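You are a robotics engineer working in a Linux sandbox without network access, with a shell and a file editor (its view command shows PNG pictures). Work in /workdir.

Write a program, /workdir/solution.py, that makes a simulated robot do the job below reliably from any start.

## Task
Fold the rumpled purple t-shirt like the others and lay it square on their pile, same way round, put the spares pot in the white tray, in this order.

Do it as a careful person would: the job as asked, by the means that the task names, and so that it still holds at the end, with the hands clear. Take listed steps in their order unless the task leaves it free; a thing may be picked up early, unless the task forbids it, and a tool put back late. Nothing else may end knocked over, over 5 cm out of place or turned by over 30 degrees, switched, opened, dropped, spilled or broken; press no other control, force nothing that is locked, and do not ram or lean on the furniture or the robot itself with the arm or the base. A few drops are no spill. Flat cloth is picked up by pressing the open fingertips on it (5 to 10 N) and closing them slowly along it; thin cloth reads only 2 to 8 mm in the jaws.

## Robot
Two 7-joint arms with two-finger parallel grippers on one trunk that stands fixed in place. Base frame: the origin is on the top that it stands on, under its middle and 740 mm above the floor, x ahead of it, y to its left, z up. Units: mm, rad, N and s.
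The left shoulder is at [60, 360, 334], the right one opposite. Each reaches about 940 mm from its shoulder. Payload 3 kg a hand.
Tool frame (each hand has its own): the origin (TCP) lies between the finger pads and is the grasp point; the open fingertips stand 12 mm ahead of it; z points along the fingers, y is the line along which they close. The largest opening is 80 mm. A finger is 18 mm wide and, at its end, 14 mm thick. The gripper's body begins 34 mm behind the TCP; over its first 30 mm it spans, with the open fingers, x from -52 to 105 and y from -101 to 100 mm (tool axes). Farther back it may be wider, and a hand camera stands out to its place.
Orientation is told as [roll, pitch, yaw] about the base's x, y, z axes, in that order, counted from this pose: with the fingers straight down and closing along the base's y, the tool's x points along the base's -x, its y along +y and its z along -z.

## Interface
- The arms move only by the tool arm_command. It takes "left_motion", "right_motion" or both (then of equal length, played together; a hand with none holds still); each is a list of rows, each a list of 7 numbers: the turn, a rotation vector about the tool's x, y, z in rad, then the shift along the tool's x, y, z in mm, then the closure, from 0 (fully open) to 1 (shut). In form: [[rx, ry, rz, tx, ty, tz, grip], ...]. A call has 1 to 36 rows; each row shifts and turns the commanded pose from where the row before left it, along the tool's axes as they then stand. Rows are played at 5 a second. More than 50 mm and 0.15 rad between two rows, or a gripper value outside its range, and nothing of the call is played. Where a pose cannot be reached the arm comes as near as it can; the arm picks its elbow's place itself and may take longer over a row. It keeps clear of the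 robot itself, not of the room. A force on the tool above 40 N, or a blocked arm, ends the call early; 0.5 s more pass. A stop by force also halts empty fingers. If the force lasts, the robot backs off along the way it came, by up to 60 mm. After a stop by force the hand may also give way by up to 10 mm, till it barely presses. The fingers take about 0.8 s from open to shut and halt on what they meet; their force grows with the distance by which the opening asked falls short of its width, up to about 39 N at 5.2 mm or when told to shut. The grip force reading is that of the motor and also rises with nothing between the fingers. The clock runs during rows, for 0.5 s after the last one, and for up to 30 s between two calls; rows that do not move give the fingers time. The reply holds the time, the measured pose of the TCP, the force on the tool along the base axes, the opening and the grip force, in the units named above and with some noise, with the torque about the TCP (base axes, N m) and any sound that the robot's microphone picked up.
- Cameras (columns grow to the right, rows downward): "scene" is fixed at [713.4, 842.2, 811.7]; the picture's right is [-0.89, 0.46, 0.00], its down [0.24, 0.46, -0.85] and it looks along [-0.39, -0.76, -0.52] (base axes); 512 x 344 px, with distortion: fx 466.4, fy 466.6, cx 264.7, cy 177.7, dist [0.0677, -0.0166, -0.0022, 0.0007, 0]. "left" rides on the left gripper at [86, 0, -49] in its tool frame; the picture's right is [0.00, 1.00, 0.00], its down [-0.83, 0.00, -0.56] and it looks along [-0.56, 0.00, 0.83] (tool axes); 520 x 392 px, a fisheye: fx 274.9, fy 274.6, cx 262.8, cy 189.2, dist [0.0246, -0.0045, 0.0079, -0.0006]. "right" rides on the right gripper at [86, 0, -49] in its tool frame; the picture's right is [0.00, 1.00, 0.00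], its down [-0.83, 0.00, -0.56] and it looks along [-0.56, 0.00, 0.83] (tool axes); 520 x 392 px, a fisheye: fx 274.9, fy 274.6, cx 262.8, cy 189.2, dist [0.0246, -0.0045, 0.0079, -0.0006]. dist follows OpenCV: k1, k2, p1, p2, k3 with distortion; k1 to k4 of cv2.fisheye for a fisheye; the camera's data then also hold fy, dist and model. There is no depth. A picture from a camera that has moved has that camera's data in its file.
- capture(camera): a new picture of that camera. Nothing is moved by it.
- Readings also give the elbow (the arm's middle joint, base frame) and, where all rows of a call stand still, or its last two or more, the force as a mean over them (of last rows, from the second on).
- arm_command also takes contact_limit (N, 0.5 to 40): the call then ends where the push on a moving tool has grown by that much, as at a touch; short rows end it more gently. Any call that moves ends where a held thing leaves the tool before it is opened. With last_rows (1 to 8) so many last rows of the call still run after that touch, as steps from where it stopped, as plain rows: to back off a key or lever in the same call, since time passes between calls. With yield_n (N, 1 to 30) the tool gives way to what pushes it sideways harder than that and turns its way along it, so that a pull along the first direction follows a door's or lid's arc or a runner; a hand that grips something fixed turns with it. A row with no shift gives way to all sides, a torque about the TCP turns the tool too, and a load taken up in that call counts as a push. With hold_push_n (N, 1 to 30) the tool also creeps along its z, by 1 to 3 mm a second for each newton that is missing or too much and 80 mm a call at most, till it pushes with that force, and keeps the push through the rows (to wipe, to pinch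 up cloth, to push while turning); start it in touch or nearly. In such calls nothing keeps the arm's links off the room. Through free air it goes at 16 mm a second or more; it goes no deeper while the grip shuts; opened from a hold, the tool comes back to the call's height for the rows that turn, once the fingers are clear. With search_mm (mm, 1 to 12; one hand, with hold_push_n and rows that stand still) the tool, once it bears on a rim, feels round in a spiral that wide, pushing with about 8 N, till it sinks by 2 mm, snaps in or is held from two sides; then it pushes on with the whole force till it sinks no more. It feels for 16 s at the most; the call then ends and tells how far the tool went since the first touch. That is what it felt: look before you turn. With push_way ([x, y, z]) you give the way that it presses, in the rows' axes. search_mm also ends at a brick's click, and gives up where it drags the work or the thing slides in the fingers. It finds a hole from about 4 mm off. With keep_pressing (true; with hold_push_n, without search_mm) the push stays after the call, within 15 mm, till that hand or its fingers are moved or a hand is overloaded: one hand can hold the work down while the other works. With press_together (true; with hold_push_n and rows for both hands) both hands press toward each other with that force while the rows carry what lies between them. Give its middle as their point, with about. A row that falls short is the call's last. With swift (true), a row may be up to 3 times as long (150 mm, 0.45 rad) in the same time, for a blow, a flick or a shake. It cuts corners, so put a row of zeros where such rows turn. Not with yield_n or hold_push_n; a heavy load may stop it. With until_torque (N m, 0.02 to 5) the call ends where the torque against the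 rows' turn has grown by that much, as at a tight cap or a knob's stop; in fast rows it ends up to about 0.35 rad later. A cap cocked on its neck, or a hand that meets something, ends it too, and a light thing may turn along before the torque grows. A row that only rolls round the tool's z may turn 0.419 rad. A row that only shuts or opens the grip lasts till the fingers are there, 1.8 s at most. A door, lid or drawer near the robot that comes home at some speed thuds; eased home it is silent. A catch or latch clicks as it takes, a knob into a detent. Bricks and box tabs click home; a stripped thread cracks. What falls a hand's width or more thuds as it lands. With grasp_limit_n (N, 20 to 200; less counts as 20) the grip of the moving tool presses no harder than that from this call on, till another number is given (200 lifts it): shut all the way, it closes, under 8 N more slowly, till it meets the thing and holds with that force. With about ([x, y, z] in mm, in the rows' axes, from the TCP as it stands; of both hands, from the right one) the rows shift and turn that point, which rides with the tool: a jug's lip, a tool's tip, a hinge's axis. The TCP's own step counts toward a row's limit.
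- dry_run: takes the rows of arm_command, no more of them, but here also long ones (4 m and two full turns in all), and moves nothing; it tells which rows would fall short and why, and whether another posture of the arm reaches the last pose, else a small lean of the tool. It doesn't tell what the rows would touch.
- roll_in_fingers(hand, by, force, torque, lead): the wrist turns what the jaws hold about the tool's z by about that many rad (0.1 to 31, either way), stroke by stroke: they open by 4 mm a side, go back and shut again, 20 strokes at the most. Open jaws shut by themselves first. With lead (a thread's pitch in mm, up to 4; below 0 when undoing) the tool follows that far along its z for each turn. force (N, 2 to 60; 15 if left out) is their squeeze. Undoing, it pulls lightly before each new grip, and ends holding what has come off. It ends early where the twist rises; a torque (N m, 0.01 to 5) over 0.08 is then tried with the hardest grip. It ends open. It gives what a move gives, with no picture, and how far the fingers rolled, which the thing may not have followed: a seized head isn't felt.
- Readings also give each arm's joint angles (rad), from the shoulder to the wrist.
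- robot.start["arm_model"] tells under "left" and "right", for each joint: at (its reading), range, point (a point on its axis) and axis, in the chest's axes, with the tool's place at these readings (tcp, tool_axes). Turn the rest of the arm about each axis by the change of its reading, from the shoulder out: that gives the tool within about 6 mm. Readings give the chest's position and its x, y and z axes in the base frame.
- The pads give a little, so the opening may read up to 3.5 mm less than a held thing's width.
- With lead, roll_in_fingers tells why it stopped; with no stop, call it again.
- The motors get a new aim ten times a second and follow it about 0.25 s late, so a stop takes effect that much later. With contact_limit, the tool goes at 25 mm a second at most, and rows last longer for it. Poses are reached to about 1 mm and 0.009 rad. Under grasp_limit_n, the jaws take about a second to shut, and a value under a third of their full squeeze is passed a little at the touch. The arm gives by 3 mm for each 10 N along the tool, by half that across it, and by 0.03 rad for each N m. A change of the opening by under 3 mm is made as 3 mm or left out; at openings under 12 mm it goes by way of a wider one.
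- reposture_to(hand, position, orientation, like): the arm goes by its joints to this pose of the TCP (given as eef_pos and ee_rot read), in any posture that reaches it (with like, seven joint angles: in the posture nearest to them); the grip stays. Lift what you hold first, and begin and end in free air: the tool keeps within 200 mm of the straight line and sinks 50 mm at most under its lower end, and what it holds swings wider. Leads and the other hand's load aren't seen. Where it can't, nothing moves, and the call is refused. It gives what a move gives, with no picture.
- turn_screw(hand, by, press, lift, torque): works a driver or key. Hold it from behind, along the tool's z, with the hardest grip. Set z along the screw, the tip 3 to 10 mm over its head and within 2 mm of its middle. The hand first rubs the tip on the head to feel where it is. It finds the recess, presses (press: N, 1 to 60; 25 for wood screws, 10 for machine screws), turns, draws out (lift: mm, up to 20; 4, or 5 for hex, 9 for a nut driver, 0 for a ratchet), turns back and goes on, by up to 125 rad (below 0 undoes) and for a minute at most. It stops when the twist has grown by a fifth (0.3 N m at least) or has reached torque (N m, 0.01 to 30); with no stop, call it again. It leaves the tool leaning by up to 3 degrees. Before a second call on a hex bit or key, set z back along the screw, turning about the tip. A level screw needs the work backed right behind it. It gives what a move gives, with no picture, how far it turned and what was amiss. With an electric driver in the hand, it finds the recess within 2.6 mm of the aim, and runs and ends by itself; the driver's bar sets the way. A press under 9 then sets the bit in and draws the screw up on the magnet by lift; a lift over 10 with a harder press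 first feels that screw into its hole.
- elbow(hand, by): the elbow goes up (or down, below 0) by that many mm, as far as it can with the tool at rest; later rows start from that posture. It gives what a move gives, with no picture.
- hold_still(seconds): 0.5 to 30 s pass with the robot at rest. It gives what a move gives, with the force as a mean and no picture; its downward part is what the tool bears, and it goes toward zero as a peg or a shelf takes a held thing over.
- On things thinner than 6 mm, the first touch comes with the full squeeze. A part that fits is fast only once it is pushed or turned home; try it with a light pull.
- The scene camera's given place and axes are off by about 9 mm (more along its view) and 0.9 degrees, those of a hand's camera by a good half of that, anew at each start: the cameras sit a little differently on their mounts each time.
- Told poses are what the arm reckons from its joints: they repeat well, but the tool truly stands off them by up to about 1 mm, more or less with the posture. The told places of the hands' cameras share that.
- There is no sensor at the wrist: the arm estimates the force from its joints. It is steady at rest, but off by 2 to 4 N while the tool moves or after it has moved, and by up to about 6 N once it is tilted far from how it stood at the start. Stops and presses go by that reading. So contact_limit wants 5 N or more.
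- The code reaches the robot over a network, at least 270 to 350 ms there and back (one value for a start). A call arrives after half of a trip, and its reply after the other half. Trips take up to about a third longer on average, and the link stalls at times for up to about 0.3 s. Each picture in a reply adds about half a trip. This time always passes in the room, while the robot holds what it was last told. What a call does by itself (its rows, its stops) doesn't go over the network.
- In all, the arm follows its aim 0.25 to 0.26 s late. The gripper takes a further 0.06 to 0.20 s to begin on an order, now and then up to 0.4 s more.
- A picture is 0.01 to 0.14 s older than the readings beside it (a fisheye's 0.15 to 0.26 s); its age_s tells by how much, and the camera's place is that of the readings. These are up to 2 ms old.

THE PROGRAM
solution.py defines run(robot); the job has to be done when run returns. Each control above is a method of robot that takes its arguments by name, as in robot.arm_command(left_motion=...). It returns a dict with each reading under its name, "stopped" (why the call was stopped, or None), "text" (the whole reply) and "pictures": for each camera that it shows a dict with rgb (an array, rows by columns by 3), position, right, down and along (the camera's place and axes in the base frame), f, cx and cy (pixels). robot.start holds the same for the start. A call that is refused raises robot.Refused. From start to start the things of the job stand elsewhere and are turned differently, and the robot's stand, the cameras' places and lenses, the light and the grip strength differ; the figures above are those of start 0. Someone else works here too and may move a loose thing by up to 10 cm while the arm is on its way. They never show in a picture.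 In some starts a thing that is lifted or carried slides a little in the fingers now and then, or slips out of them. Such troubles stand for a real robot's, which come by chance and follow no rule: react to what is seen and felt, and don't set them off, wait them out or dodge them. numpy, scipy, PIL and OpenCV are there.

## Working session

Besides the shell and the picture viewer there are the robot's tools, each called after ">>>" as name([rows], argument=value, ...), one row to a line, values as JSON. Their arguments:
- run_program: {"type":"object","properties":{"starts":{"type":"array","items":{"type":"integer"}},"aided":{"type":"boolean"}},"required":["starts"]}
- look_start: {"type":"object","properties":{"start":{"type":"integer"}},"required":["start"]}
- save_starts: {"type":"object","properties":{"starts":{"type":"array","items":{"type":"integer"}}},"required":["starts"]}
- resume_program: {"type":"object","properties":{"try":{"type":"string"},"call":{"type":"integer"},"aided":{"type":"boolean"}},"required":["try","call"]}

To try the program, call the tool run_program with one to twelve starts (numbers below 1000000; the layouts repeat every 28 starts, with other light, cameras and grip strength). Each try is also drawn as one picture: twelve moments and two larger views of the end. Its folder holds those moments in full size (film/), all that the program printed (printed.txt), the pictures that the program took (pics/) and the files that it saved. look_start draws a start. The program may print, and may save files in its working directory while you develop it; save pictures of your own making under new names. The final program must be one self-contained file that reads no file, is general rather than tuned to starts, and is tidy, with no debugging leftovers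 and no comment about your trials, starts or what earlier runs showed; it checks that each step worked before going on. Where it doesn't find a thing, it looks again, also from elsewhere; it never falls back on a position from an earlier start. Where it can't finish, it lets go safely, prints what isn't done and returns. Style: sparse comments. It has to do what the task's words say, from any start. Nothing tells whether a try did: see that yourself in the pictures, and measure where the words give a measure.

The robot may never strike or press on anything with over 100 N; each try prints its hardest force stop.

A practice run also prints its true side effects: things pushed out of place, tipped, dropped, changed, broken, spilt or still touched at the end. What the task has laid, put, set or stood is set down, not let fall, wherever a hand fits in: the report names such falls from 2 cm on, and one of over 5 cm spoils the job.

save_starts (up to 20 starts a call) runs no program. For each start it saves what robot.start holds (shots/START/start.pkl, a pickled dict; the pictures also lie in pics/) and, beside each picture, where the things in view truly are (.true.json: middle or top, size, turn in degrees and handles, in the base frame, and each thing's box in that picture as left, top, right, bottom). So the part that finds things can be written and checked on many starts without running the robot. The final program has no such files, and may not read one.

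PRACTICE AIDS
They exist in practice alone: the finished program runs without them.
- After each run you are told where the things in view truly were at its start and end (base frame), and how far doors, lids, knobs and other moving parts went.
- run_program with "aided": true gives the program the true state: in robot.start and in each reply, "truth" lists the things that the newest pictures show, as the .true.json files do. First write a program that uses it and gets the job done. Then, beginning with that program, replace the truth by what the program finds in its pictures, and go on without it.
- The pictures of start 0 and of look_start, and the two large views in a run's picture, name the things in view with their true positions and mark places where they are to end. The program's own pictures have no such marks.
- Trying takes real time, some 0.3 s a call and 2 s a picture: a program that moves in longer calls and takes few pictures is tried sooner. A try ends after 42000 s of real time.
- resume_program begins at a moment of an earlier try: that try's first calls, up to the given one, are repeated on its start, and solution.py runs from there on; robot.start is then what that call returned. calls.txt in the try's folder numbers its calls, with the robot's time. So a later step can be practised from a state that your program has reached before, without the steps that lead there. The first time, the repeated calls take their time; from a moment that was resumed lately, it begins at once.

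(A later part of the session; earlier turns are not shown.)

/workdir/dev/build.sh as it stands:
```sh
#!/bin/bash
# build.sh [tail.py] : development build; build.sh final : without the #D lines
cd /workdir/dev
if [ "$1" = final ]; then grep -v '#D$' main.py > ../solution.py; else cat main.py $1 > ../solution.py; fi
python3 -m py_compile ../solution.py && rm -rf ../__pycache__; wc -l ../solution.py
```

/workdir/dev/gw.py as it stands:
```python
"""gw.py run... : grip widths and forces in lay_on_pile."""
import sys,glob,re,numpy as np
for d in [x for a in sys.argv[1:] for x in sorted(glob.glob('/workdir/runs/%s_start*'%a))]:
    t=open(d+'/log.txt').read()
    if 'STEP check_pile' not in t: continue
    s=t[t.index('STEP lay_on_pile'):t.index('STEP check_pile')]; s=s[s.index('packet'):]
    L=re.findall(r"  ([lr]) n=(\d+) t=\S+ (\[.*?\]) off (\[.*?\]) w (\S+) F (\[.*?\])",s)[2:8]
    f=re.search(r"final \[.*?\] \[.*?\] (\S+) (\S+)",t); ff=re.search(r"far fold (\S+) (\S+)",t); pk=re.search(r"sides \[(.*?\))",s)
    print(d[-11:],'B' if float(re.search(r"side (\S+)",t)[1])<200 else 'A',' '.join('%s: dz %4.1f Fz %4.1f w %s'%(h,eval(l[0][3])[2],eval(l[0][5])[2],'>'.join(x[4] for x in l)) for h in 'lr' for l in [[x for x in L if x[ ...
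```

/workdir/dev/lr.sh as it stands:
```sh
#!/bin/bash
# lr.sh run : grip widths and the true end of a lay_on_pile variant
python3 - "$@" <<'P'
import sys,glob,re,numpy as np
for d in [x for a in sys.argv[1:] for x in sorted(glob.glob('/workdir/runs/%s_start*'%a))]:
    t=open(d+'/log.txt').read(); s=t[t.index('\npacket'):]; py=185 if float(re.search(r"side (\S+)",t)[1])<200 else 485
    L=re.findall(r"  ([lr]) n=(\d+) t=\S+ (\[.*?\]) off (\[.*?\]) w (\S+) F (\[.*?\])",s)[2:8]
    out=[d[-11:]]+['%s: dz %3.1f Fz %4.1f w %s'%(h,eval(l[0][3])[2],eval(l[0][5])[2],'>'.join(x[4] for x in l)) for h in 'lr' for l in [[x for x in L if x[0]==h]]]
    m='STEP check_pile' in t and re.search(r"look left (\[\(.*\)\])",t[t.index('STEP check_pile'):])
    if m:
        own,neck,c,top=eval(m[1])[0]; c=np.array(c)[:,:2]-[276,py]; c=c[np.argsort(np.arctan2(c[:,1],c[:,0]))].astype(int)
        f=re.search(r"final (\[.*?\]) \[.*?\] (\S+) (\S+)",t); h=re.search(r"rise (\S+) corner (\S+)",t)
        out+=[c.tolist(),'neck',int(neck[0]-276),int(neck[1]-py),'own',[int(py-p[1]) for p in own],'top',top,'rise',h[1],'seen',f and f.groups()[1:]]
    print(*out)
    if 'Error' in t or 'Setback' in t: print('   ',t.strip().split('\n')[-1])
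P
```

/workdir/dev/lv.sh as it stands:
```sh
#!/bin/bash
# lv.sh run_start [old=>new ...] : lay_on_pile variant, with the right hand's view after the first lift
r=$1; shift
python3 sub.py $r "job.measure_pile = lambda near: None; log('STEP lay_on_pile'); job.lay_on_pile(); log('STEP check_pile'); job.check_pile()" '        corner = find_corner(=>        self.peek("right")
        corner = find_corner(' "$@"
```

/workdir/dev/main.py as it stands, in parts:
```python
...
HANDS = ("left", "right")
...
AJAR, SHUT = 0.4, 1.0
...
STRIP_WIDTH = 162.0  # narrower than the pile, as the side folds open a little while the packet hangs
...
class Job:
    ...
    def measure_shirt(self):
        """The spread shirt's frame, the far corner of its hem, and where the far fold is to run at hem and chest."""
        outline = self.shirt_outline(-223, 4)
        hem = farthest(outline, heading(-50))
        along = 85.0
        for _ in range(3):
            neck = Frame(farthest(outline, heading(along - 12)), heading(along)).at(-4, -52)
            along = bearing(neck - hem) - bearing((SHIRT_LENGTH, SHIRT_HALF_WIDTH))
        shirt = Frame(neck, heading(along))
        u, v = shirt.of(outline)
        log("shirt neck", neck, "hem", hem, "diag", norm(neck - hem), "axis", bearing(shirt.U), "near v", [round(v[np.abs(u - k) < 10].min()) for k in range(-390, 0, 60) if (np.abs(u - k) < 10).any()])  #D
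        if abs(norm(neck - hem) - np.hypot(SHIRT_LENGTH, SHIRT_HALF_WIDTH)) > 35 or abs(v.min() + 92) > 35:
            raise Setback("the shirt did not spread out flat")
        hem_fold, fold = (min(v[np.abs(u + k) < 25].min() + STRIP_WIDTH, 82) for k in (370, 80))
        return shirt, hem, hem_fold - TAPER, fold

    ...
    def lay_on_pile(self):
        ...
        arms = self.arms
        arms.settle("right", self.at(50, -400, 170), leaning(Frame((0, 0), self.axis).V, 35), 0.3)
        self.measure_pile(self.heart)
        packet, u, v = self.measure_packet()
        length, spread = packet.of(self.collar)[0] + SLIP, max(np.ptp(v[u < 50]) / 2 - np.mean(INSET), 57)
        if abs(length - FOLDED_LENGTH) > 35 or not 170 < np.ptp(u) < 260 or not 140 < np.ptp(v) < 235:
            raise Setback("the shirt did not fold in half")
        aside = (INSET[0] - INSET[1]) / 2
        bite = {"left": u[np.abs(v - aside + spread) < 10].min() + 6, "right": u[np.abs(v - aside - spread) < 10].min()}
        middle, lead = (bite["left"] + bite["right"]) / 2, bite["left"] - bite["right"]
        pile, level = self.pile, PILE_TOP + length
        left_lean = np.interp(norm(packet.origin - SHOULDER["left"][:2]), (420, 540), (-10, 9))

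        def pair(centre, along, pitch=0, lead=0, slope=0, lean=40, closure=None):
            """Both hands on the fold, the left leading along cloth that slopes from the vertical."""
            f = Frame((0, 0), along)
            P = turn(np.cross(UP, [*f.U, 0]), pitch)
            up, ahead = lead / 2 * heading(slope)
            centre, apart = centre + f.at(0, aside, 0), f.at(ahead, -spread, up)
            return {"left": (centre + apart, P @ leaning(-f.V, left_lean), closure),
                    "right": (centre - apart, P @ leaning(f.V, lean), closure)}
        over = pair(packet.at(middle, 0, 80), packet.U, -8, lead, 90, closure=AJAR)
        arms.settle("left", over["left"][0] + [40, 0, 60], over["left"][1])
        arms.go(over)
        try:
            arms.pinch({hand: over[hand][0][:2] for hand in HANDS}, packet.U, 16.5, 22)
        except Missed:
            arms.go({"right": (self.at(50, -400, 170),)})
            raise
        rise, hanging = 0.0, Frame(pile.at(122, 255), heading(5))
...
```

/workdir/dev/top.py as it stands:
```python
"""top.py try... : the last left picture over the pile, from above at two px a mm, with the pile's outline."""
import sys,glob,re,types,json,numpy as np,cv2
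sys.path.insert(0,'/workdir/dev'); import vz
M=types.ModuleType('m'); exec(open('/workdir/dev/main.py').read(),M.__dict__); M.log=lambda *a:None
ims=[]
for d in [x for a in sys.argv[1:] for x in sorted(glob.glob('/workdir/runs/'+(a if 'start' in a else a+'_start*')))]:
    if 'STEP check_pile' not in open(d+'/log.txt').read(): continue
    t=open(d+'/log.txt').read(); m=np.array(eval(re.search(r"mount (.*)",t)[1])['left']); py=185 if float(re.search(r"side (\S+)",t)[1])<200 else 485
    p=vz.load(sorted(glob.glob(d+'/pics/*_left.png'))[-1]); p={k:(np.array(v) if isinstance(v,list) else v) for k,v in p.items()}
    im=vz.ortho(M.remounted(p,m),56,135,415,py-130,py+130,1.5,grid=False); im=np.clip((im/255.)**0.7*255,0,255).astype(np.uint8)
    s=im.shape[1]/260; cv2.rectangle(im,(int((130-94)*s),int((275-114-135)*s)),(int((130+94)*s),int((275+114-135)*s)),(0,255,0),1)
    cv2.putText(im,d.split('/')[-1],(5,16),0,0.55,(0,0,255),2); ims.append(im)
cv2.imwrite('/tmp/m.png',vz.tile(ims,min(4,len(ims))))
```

View /tmp/m.png

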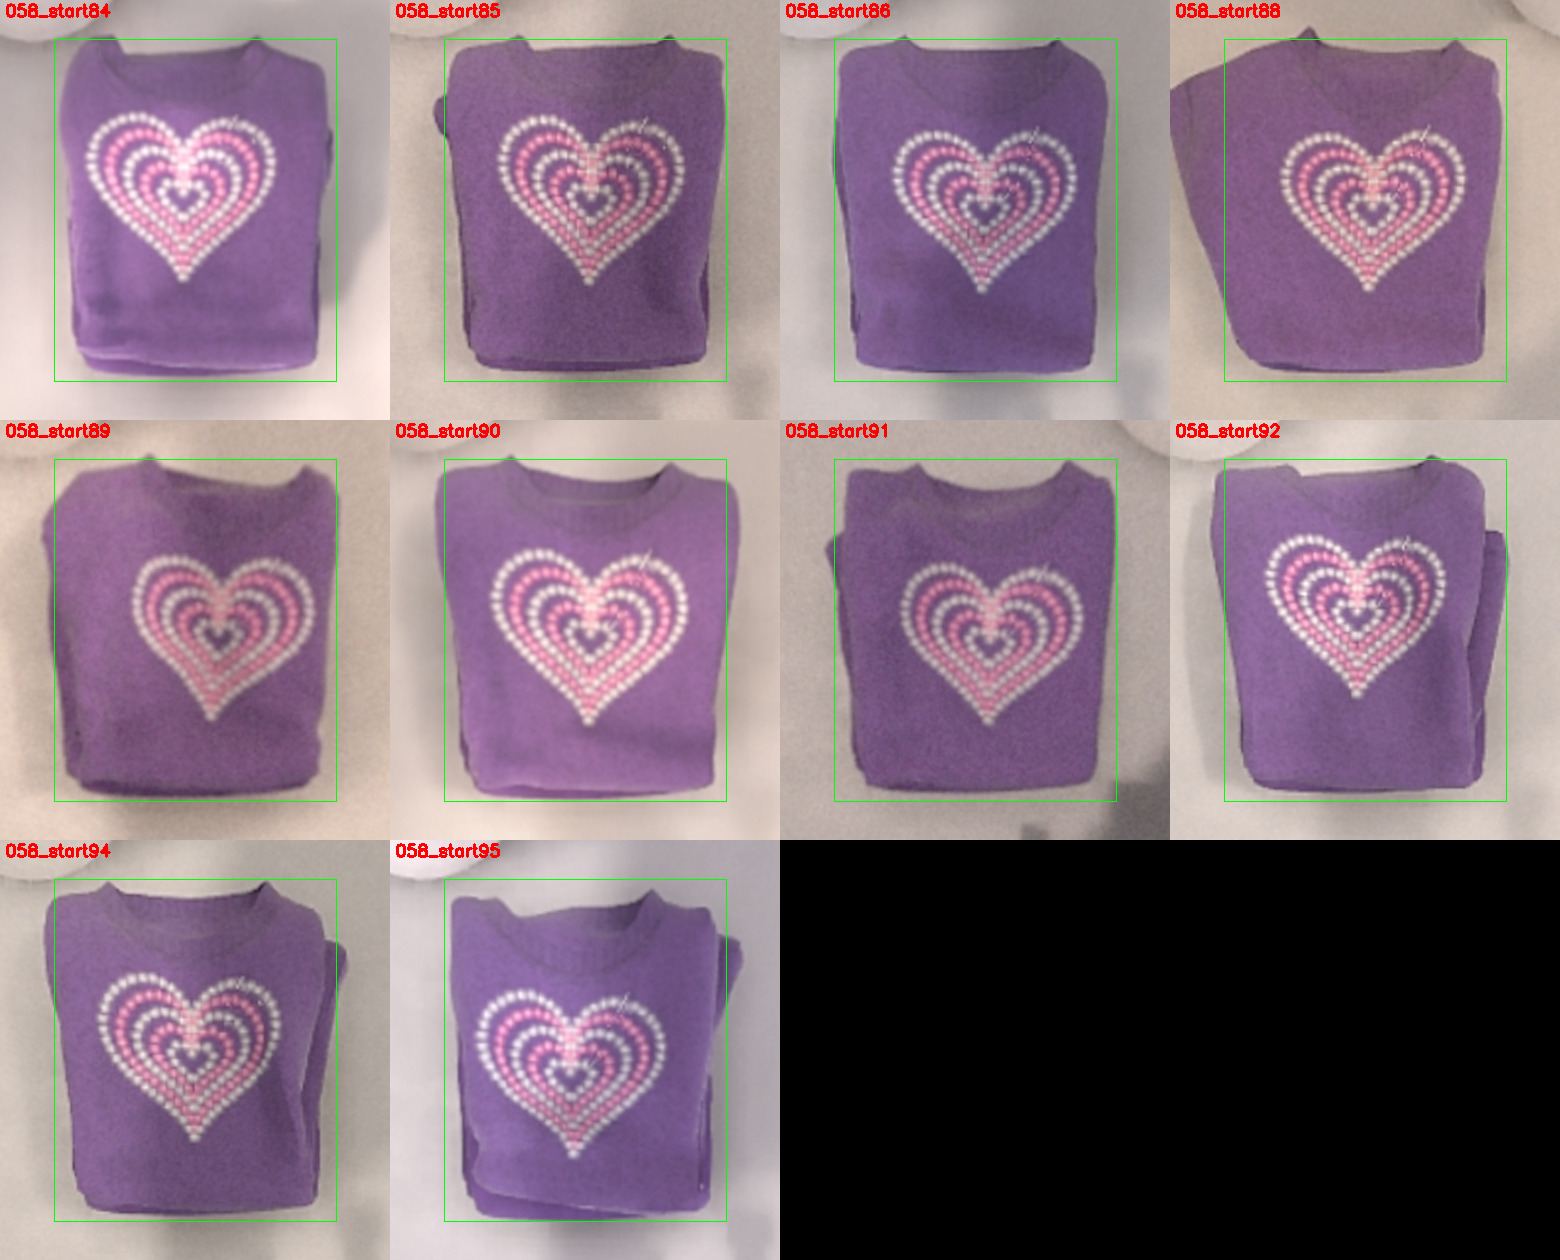

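```bash
cd /workdir/dev; python3 gw.py 057 058 | cut -c1-200; for d in ../runs/058_start*; do echo ${d: -2} $(grep -h '^hang lead' $d/log.txt) $(grep -h '^packet' $d/log.txt | sed 's/.*length/len/'); done; python3 fin.py 058 92 94 95 86 90 89; cat sub.py
```

```text
057_start62 A l: dz  3.9 Fz 10.8 w 8.2>7.5>7.1 r: dz  4.3 Fz 10.3 w 7.5>6.5>6.5 | fold 77.95 (-86, 85) | seen 204.83
057_start67 A l: dz  3.8 Fz 12.7 w 6.7>6.5>6.5 r: dz  4.5 Fz  9.7 w 8.8>5.2>5.0 | fold 78.99 (-82, 81) | seen 187.44
057_start70 B l: dz  3.3 Fz  5.2 w 7.8>7.4>7.2 r: dz  4.6 Fz 14.1 w 7.4>6.6>6.2 | fold 72.0 (-83, 83) | seen 188.43
057_start72 A l: dz  3.5 Fz  9.9 w 8.2>6.9>6.9 r: dz  4.6 Fz 10.4 w 8.6>5.0>4.8 | fold 71.27 (-85, 85) | seen 198.19
057_start74 A l: dz  4.5 Fz 12.2 w 8.2>7.5>7.5 r: dz  4.8 Fz 11.6 w 7.1>6.5>6.1 | fold 71.2 (-83, 83) | seen None
057_start76 A l: dz  3.2 Fz  9.0 w 8.0>6.4>6.4 r: dz  4.3 Fz  9.6 w 8.4>6.8>6.6 | fold 79.56 (-83, 83) | seen 194.58
057_start78 B l: dz  4.1 Fz  9.6 w 7.0>6.6>6.6 r: dz  4.5 Fz 17.2 w 9.0>7.8>7.4 | fold 76.37 (-85, 85) | seen 195.18
057_start79 A l: dz  4.6 Fz 12.8 w 8.4>7.0>6.8 r: dz  4.4 Fz  9.5 w 6.6>5.8>4.8 | fold 77.64 (-83, 84) | seen 190.09
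057_start80 B l: dz  2.9 Fz  7.7 w 6.8>6.2>5.6 r: dz  4.4 Fz 19.7 w 6.0>5.2>5.0 | fold 82.0 (-81, 80) | seen 188.0
057_start81 A l: dz  3.6 Fz 10.1 w 7.2>6.8>6.6 r: dz  5.3 Fz 13.1 w 8.1>7.0>6.9 | fold 80.57 (-88, 88) | seen 194.0
057_start82 A l: dz  3.1 Fz  9.2 w 6.6>6.2>6.2 r: dz  4.2 Fz 10.9 w 8.2>7.0>6.6 | fold 82.0 (-78, 79) | seen 192.27
057_start83 A l: dz  3.3 Fz 10.2 w 8.3>7.7>7.4 r: dz  4.6 Fz 11.0 w 7.0>5.4>5.4 | fold 64.85 (-82, 82) | seen 204.97
058_start84 A l: dz  3.7 Fz 11.5 w 8.6>7.2>7.2 r: dz  4.1 Fz 10.3 w 7.6>6.1>5.0 | fold 64.43 (-83, 83) | seen 183.0
058_start85 A l: dz  3.8 Fz  9.9 w 7.3>6.8>6.5 r: dz  4.9 Fz 11.4 w 7.5>6.2>6.0 | fold 81.0 (-81, 81) | seen 196.01
058_start86 A l: dz  3.4 Fz  7.6 w 7.2>7.0>6.8 r: dz  4.5 Fz 10.4 w 7.5>6.8>6.5 | fold 82.0 (-82, 81) | seen 184.32
058_start88 B l: dz  3.3 Fz  4.6 w 8.0>7.0>7.0 r: dz  6.3 Fz 17.8 w 7.7>3.2>2.9 | fold 82.0 (-80, 80) | seen 227.0
058_start89 A l: dz  3.7 Fz 13.4 w 6.9>6.7>6.4 r: dz  4.9 Fz 10.7 w 6.7>4.6>4.6 | fold 82.0 (-85, 84) | seen None
058_start90 A l: dz  2.9 Fz  6.6 w 8.3>8.0>7.7 r: dz  5.0 Fz 11.1 w 7.7>6.1>6.1 | fold 67.95 (-83, 84) | seen 204.0
058_start91 B l: dz  3.5 Fz  7.7 w 8.6>7.4>7.4 r: dz  4.1 Fz 12.5 w 9.0>7.4>7.4 | fold 79.51 (-80, 80) | seen 194.29
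058_start92 A l: dz  3.1 Fz 10.7 w 8.0>7.7>7.3 r: dz  5.2 Fz 15.6 w 8.8>7.0>6.6 | fold 80.04 (-79, 79) | seen 198.76
058_start94 A l: dz  3.6 Fz 12.0 w 7.6>6.7>6.4 r: dz  5.1 Fz 11.4 w 7.8>6.7>6.4 | fold 74.96 (-81, 82) | seen 202.0
058_start95 A l: dz  3.8 Fz 11.0 w 6.8>6.5>6.5 r: dz  4.7 Fz  9.4 w 7.5>3.7>3.6 | fold 68.56 (-76, 80) | seen 195.97
84 hang lead 3.67 rise 1.4 corner 82.19 short 5.81 spread 57 len 226.22 extent 0.0 220.69 sides [(-83, 83), (-80, 77), (-94, 76), (-102, 75), (-89, 73), (-83, 68)]
85 hang lead 2.02 rise 0.0 corner 90.51 short -2.51 spread 57 len 228.36 extent 0.0 220.02 sides [(-81, 81), (-82, 80), (-86, 77), (-93, 73), (-88, 72), (-86, 70)]
86 hang lead 0.14 rise 0.53 corner 83.94 short 4.06 spread 57 len 233.88 extent -0.11 221.78 sides [(-82, 81), (-80, 81), (-80, 81), (-83, 81), (-83, 81), (-86, 76)]
87
88 hang lead 0.74 rise 0.0 corner 85.42 short 2.58 spread 57 len 229.9 extent 0.0 216.79 sides [(-80, 80), (-80, 76), (-78, 76), (-84, 77), (-75, 80), (-75, 76)]
89 hang lead 4.91 rise 0.0 corner 87.72 short 1.82 spread 58.54 len 227.76 extent 0.0 214.95 sides [(-85, 84), (-83, 84), (-81, 80), (-83, 80), (-80, 79), (-78, 79)]
90 hang lead 3.38 rise -0.28 corner 92.57 short -3.57 spread 58.0 len 225.46 extent 0.0 211.8 sides [(-83, 84), (-84, 82), (-93, 79), (-94, 77), (-89, 76), (-89, 75)]
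91 hang lead 2.16 rise 0.0 corner 85.87 short 2.13 spread 57 len 228.42 extent 0.0 215.92 sides [(-80, 80), (-80, 79), (-85, 77), (-89, 76), (-91, 74), (-87, 71)]
92 hang lead 3.61 rise 3.89 corner 77.22 short 10.78 spread 57 len 232.46 extent 0.0 223.89 sides [(-79, 79), (-79, 78), (-79, 78), (-89, 78), (-86, 75), (-72, 71)]
93
94 hang lead 6.2 rise 2.17 corner 80.65 short 7.35 spread 57 len 230.71 extent 0.0 213.46 sides [(-81, 82), (-82, 80), (-90, 80), (-85, 81), (-83, 81), (-87, 80)]
95 hang lead -2.86 rise 6.51 corner 71.99 short 16.01 spread 57 len 221.06 extent -1.12 216.34 sides [(-76, 80), (-83, 78), (-99, 78), (-97, 78), (-93, 78), (-94, 77)]
"""sub.py run_start 'code' [old=>new ...] : solution.py = main.py with substitutions, plus a tail."""
import sys,subprocess
subprocess.run(['python3','mktail.py',sys.argv[1],sys.argv[2]]); s=open('main.py').read()
for a in sys.argv[3:]:
    o,n=a.split('=>'); assert s.count(o)>=1,o; s=s.replace(o,n)
compile(s,'s','exec'); open('../solution.py','w').write(s+open('tail.py').read())
```

View /tmp/m.png

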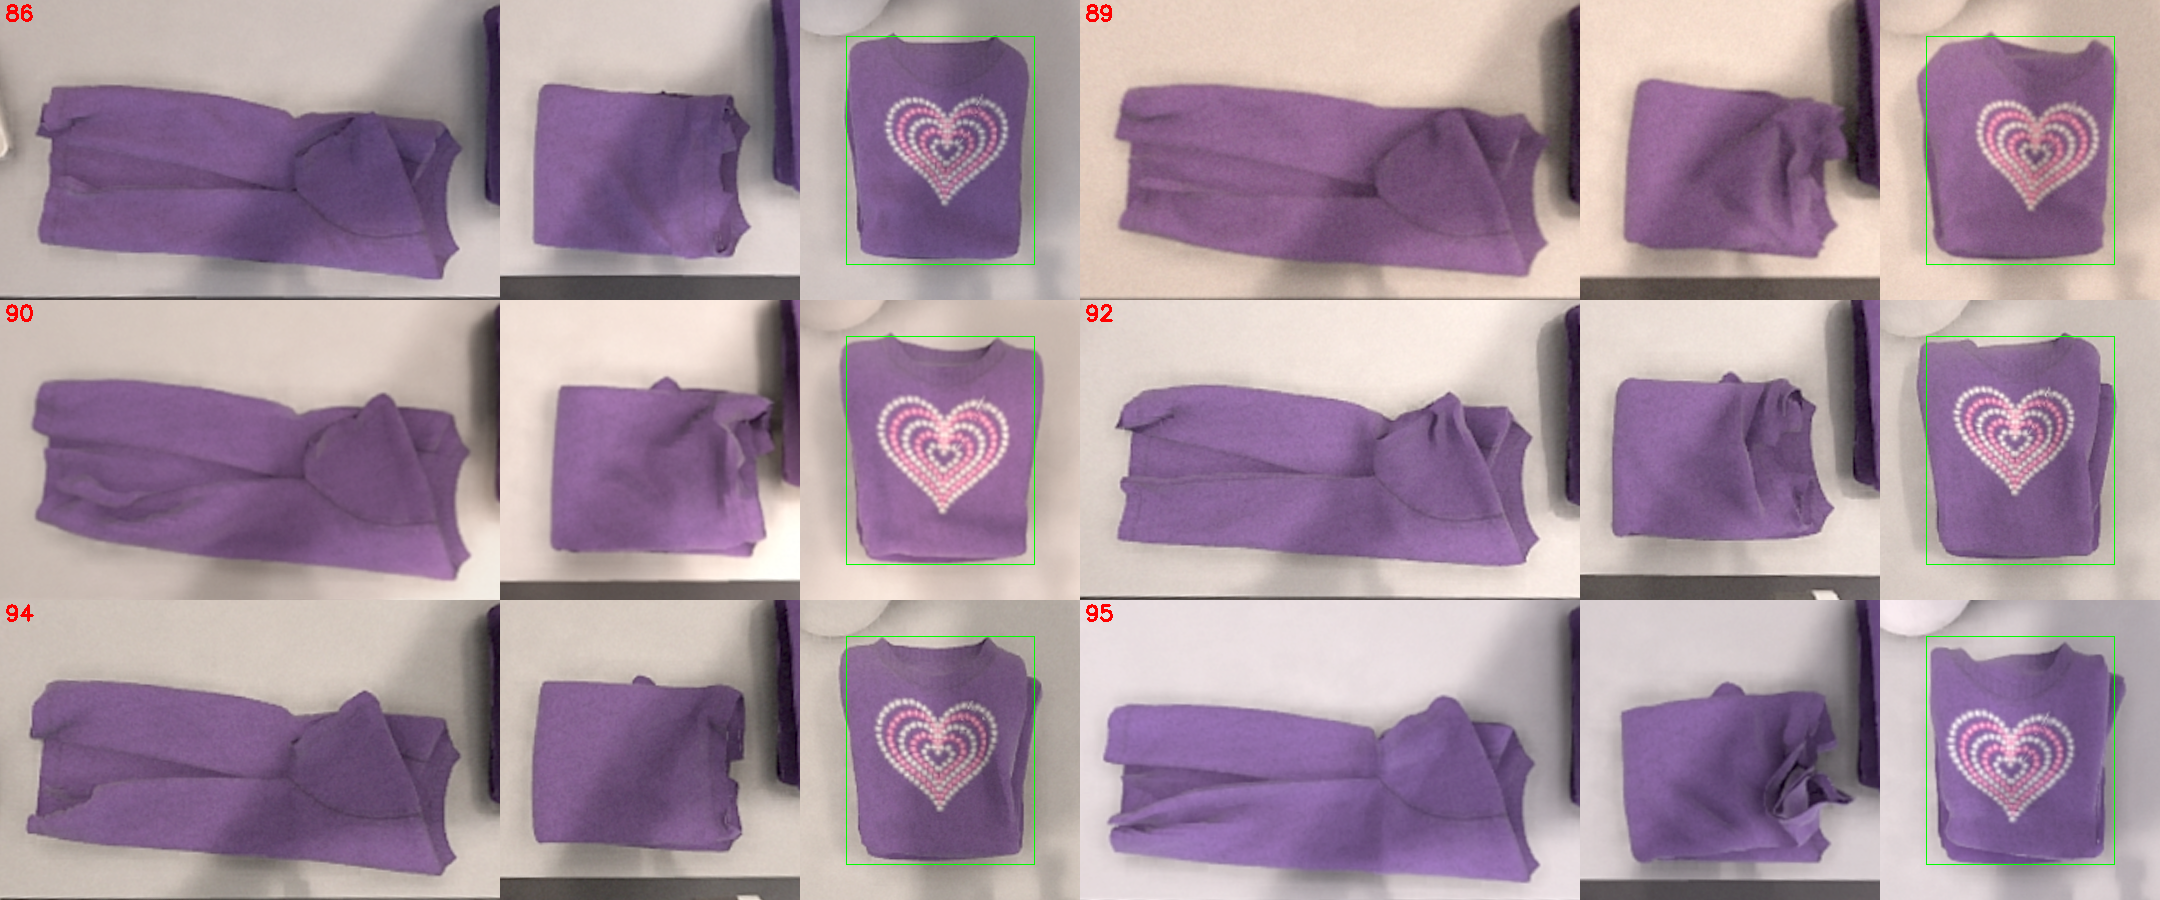

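```bash
cd /workdir/dev; python3 - <<'P'
s=open('main.py').read()
def rep(a,b):
    global s
    assert s.count(a)==1,(s.count(a),a); s=s.replace(a,b)
rep('''        bite = {"left": u[np.abs(v - aside + spread) < 10].min() + 6, "right": u[np.abs(v - aside - spread) < 10].min()}
''','''        bite = {hand: u[np.abs(v - aside - k * spread) < 10].min() + 6 for hand, k in zip(HANDS, (-1, 1))}
''')
rep('''packet.U, -8, lead, 90, closure=AJAR)''','''packet.U, -8, lead, 90, 32, AJAR)''')
rep('''+ STRIP_WIDTH, 82) for k''','''+ STRIP_WIDTH, 79) for k''')
open('main.py','w').write(s)
P
for L in 40 32 26; do sed -i -E "s/lead, 90, [0-9]+, AJAR/lead, 90, $L, AJAR/" main.py; echo LEAN $L; python3 fk3.py 0 2 3 9 13 17 25 4 7 14 19 22 24 | grep lay_on_pile; done; sed -i -E "s/lead, 90, [0-9]+, AJAR/lead, 90, 32, AJAR/" main.py; V=lay_on_pile python3 fk3.py 3 4 | cut -c1-250
```

```text
LEAN 40
A lay_on_pile arms:B-B=28(s25 c59)
B lay_on_pile arms:B-B=33(s7 c60)
LEAN 32
A lay_on_pile arms:B-J2=27(s17 c59)
B lay_on_pile arms:B-B=32(s7 c60)
LEAN 26
A lay_on_pile arms:J2-B=26(s13 c55)
B lay_on_pile arms:B-B=31(s7 c60)
49 lay_on_pile settle r [518,-18,170] q[0.5,0.6,0.1,1.7,0.3,1.4,-2.7]
50 lay_on_pile  r [518,-18,170] q[0.5,0.6,0.1,1.7,0.3,1.4,-2.7]
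51 lay_on_pile settle l [387,483,311] q[-0.3,-0.2,0.0,2.3,-0.1,1.6,-0.2]
52 lay_on_pile  l [387,483,311] q[-0.3,-0.2,0.0,2.3,-0.1,1.6,-0.2]
53 lay_on_pile settle l [400,222,341] q[0.2,-0.2,0.1,2.2,0.2,1.7,0.3]
54 lay_on_pile settle l [322,180,140] q[0.7,-0.2,-0.1,2.8,-0.1,0.7,0.6]
55 lay_on_pile  l [282,180,80] q[0.7,-0.0,-0.0,2.9,-0.0,0.5,0.7] r [404,169,80] q[0.7,0.7,0.2,1.7,0.4,1.0,-2.5]
56 lay_on_pile  l [283,202,17] q[0.7,0.2,-0.1,2.9,-0.0,0.2,0.6] r [405,191,16] q[0.7,0.9,0.2,1.5,0.4,1.0,-2.5]
57 lay_on_pile  l [360,256,268] q[0.3,-0.5,-0.1,2.7,0.1,1.2,-0.4] r [460,186,268] q[0.7,0.6,0.1,1.4,0.6,1.5,-1.8]
58 lay_on_pile  l [394,294,297] q[0.4,-0.5,-0.2,2.6,-0.2,1.2,-1.1] r [405,172,297] q[0.8,0.2,0.2,2.1,1.0,0.7,-1.4]
59 lay_on_pile  l [192,549,267] q[0.1,-0.4,-0.5,2.7,-0.6,1.8,-1.8] r [192,427,265] q[1.0,0.8,0.4,1.4,1.2,0.9,-0.7]
60 lay_on_pile  l [364,549,70] q[0.2,0.3,-0.5,2.5,-0.3,0.9,-1.8] r [362,427,69] q[1.0,1.3,0.2,0.9,0.9,0.8,-0.9]
61 lay_on_pile  l [440,519,220] q[0.2,0.1,-0.6,2.2,-0.1,1.4,-1.5] r [430,199,220] q[0.6,0.5,0.3,1.9,1.2,0.9,-1.3]
49 lay_on_pile settle r [524,-318,170] q[0.1,0.3,-0.0,2.0,0.1,1.4,-3.1]
50 lay_on_pile  r [524,-318,170] q[0.1,0.3,-0.0,2.0,0.1,1.4,-3.1]
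51 lay_on_pile settle l [387,183,311] q[0.3,-0.2,0.0,2.3,0.2,1.6,0.3]
52 lay_on_pile  l [387,183,311] q[0.3,-0.2,0.0,2.3,0.2,1.6,0.3]
53 lay_on_pile settle l [406,-78,341] q[0.7,0.3,0.1,1.7,0.4,1.6,0.7]
54 lay_on_pile settle l [332,-123,140] q[1.1,0.3,0.0,2.2,-0.3,0.7,1.3]
55 lay_on_pile  l [292,-123,80] q[1.1,0.4,0.0,2.2,-0.4,0.6,1.4] r [420,-127,80] q[0.3,0.4,0.2,2.3,0.4,0.9,-3.0]
56 lay_on_pile  l [294,-101,16] q[1.1,0.5,-0.0,2.2,-0.5,0.4,1.5] r [421,-106,16] q[0.3,0.5,0.2,2.2,0.4,0.8,-3.0]
57 lay_on_pile  l [357,-42,276] q[0.8,-0.2,0.1,2.5,0.2,0.6,0.1] r [462,-115,276] q[0.3,0.1,0.1,2.1,0.5,1.5,-2.3]
58 lay_on_pile  l [394,-3,305] q[0.8,-0.1,-0.0,2.3,0.3,1.0,-0.9] r [405,-131,305] q[0.3,-0.4,0.1,2.6,0.9,1.1,-1.8]
59 lay_on_pile  l [189,252,277] q[0.6,-0.5,-0.4,2.8,0.3,1.8,-1.2] r [189,124,273] q[0.6,-0.0,0.4,2.5,1.4,1.2,-1.1]
60 lay_on_pile  l [368,252,71] q[0.6,0.3,-0.4,2.5,0.5,1.0,-1.7] r [364,124,70] q[0.6,0.6,0.3,2.1,1.3,0.8,-1.6]
61 lay_on_pile  l [440,219,220] q[0.7,0.1,-0.4,2.2,0.2,1.4,-1.0] r [430,-101,220] q[0.2,0.1,0.1,2.4,1.0,1.2,-1.7]
A survey r:back=-26(s3 c1)
A lay_diagonal l:back=9(s3 c17)
A fold_far_side l:pile:cam=-1(s3 c37)
A fold_in_half l:table:cam=5(s3 c45) arms:box-J=28(s3 c45)
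A lay_on_pile arms:B-B=29(s3 c60)
B hang arms:B-S1=43(s4 c10)
B lay_diagonal arms:box-B=42(s4 c18)
B take_sleeve arms:h0-B=25(s4 c19)
B spread arms:B-B=56(s4 c22)
B fold_far_side l:pile:cam=-3(s4 c37)
B fold_in_half arms:W-B=26(s4 c46)
B lay_on_pile arms:B-B=38(s4 c60)
```

```bash
cd /workdir/dev; sed -i -E "s/lead, 90, [0-9]+, AJAR/lead, 90, 31, AJAR/" main.py; ./lv.sh 058_start88; tail -30 ../solution.py | cut -c1-200
```

```text
        print(f"Not done: neither the shirt nor the pot, because {setback}.")
        return
    for task, name in ((job.fold_shirt, "folding the shirt on to the pile"), (job.stow_pot, "stowing the pot")):
        try:
            task()
            log("RESULT done", name)  #D
        except Setback as setback:
            log("RESULT FAILED", name, setback)  #D
            print(f"Not done: {name}, because {setback}.")
            job.let_go()


def run(robot):
    job = Job(robot); arms = job.arms
    job.edge, job.pile, job.side, job.end, job.heart = 471.5, Frame([279.13, 182.51], [1.0, 0.02]), 85.51, 70.51, np.array([293.55, 181.69])
    arms.mount = {h: np.array(m) for h, m in {'left': [-0.8769895912307001, -4.391625173789412, -1.6515782483681438, -0.011122797875601406, 0.010413480713573625, -0.008150505769603628], 'right': [1.19
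    job.axis = heading(86.86); job.collar = Frame([345.92, -292.65], job.axis).at(365.12, 0)
    for h in HANDS:
        w = arms.width(h); arms.aim[h] = (*arms.aim[h][:2], SHUT if w < 12 else 1 - w / 80)
    log("survey edge", job.edge, "pile", job.pile.origin, job.pile.U, "side", job.side, "end", job.end, "pot", None, "mount", {'left': [-0.8769895912307001, -4.391625173789412, -1.6515782483681438, -0
    def peek(*cams):
        for c in cams:
            r = robot.capture(camera=c)
        log("   PEEK", [(t.get("own_corners"), t.get("neck"), t.get("corners"), t.get("top_z")) for t in r.get("truth") or [] if t["name"] == "purple t-shirt"])
    job.peek = peek
    try:
        job.measure_pile = lambda near: None; log('STEP lay_on_pile'); job.lay_on_pile(); log('STEP check_pile'); job.check_pile()
    except Exception:
        import traceback
        log(traceback.format_exc()[-900:])
```

>>> resume_program(try="058_start88", call=67, aided=true)

```text
start 88: the program ran to its end; ended at 236 s after 20 calls; force stops 0; side effects: none; picture: runs/067_start88/film.png
truly, at the start (base frame, mm): purple t-shirt middle [252.0, -136.0, 22.0], its own corners (two of the hem, then the upper outer ends) [[303.0, -112.0, 3.0], [248.0, -142.0, 2.0], [219.0, -74.0, 1.0], [297.0, -250.0, 2.0]], the middle of its top edge [207.0, -171.0, 2.0], 22% lying open; spares pot middle [251.0, -412.0, 17.0], turned -67.0 degrees; order tray top [132.0, -645.0, 4.0], turned 135.0 degrees; white tray middle [132.0, -645.0, 11.0], turned 135.0 degrees
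truly, at the end (base frame, mm): purple t-shirt middle [274.0, 180.0, 57.0], its own corners (two of the hem, then the upper outer ends) [[198.0, 118.0, 43.0], [200.0, 216.0, 49.0], [223.0, 127.0, 72.0], [213.0, 218.0, 51.0]], the middle of its top edge [157.0, 183.0, 39.0], 27% lying open; spares pot middle [251.0, -412.0, 17.0], turned -67.0 degrees; order tray top [132.0, -645.0, 4.0], turned 135.0 degrees; folded purple t-shirt middle [275.0, 185.0, 31.0], turned 91.0 degrees; folded purple t-shirt middle [265.0, 181.0, 10.0], turned 89.0 degrees; white tray middle [132.0, -645.0, 11.0], turned 135.0 degrees
```

```bash
cd /workdir/dev; ./lr.sh 067; python3 top.py 067 060; diff main.py main_058.py | head -80
```

```text
067_start88 l: dz 3.4 Fz  6.4 w 8.0>7.4>7.0 r: dz 6.4 Fz 19.1 w 7.4>5.8>5.8 [[-96, -110], [100, -68], [98, 76], [-110, 77]] neck -119 -2 own [67, -31, 58, -33] top 87.0 rise 2.7 seen ('229.0', '192.0')
8d7
< from itertools import combinations
275,277c274,275
<     cloth = from_above(pic, purple(pic), z) > 0.1
<     inside = cv2.erode(cv2.drawContours(np.zeros(cloth.shape, np.uint8), contours(cloth), -1, 1, -1), np.ones((9, 9)))
<     rest = cv2.morphologyEx(inside * ((less_blue > 0.12) | ~cloth), cv2.MORPH_CLOSE, np.ones((11, 11)))
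---
>     rest = (less_blue > 0.12) | (from_above(pic, purple(pic), z) < 0.1)
>     rest = cv2.morphologyEx(rest.astype(np.uint8), cv2.MORPH_CLOSE, np.ones((11, 11)))
385c383
<     for patch in contours((grey < np.median(grey[cloth > 0]) + 22) & (cloth == 0))[:40]:
---
>     for patch in contours((grey < np.median(grey[cloth > 0]) + 40) & (cloth == 0))[:40]:
388c386
<     lines = rays(pic, contours(cv2.morphologyEx(cloth, cv2.MORPH_OPEN, np.ones((5, 5))))[0][:, 0].astype(float))
---
>     lines = rays(pic, contours(cv2.morphologyEx(cloth, cv2.MORPH_OPEN, np.ones((3, 3))))[0][:, 0].astype(float))
628c626
<         for left, right in ((([480, y - 150, 300], tool(-165, 5)), ([480, y - 765, 300], tool(165, 5))),
---
>         for left, right in ((([400, y - 150, 300], tool(-165, 5)), ([400, y - 745, 300], tool(165, 5))),
631,632c629
<             with suppress(Blocked):
<                 arms.go({"left": left, "right": right})
---
>             arms.go({"left": left, "right": right})
683c680
<         for azimuth, lean, away, z in ((55, 60, 180, 190), (0, 70, 130, 204), (27, 65, 170, 196)):
---
>         for azimuth, lean, away, z in ((55, 60, 180, 190), (0, 70, 130, 204)):
687,691c684,686
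<             corner, doubt = min(map(crossing, combinations(lines, 2)), key=lambda c: c[1], default=(top, np.inf))
<             log("lowest", corner, doubt)  #D
<             if doubt < 4:
<                 break
<         if doubt > 8 or norm((corner - top)[:2]) > 110:
---
>         corner, doubt = crossing(lines)
>         log("lowest", corner, doubt)  #D
>         if doubt > 12 or norm((corner - top)[:2]) > 110:
765c760
<         hem_fold, fold = (min(v[np.abs(u + k) < 25].min() + STRIP_WIDTH, 79) for k in (370, 80))
---
>         hem_fold, fold = (min(v[np.abs(u + k) < 25].min() + STRIP_WIDTH, 82) for k in (370, 80))
896c891
<         bite = {hand: u[np.abs(v - aside - k * spread) < 10].min() + 6 for hand, k in zip(HANDS, (-1, 1))}
---
>         bite = {"left": u[np.abs(v - aside + spread) < 10].min() + 6, "right": u[np.abs(v - aside - spread) < 10].min()}
909c904
<         over = pair(packet.at(middle, 0, 80), packet.U, -8, lead, 90, 31, AJAR)
---
>         over = pair(packet.at(middle, 0, 80), packet.U, -8, lead, 90, closure=AJAR)
```

View /tmp/m.png

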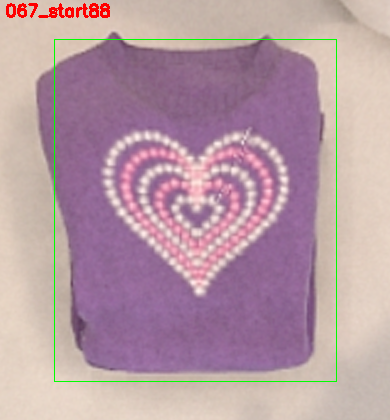

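```bash
cd /workdir/dev; cp main.py main_068.py; ./build.sh; awk 'length>120 && !/#D$/' main.py | wc -l
```

```text
1087 ../solution.py
0
```

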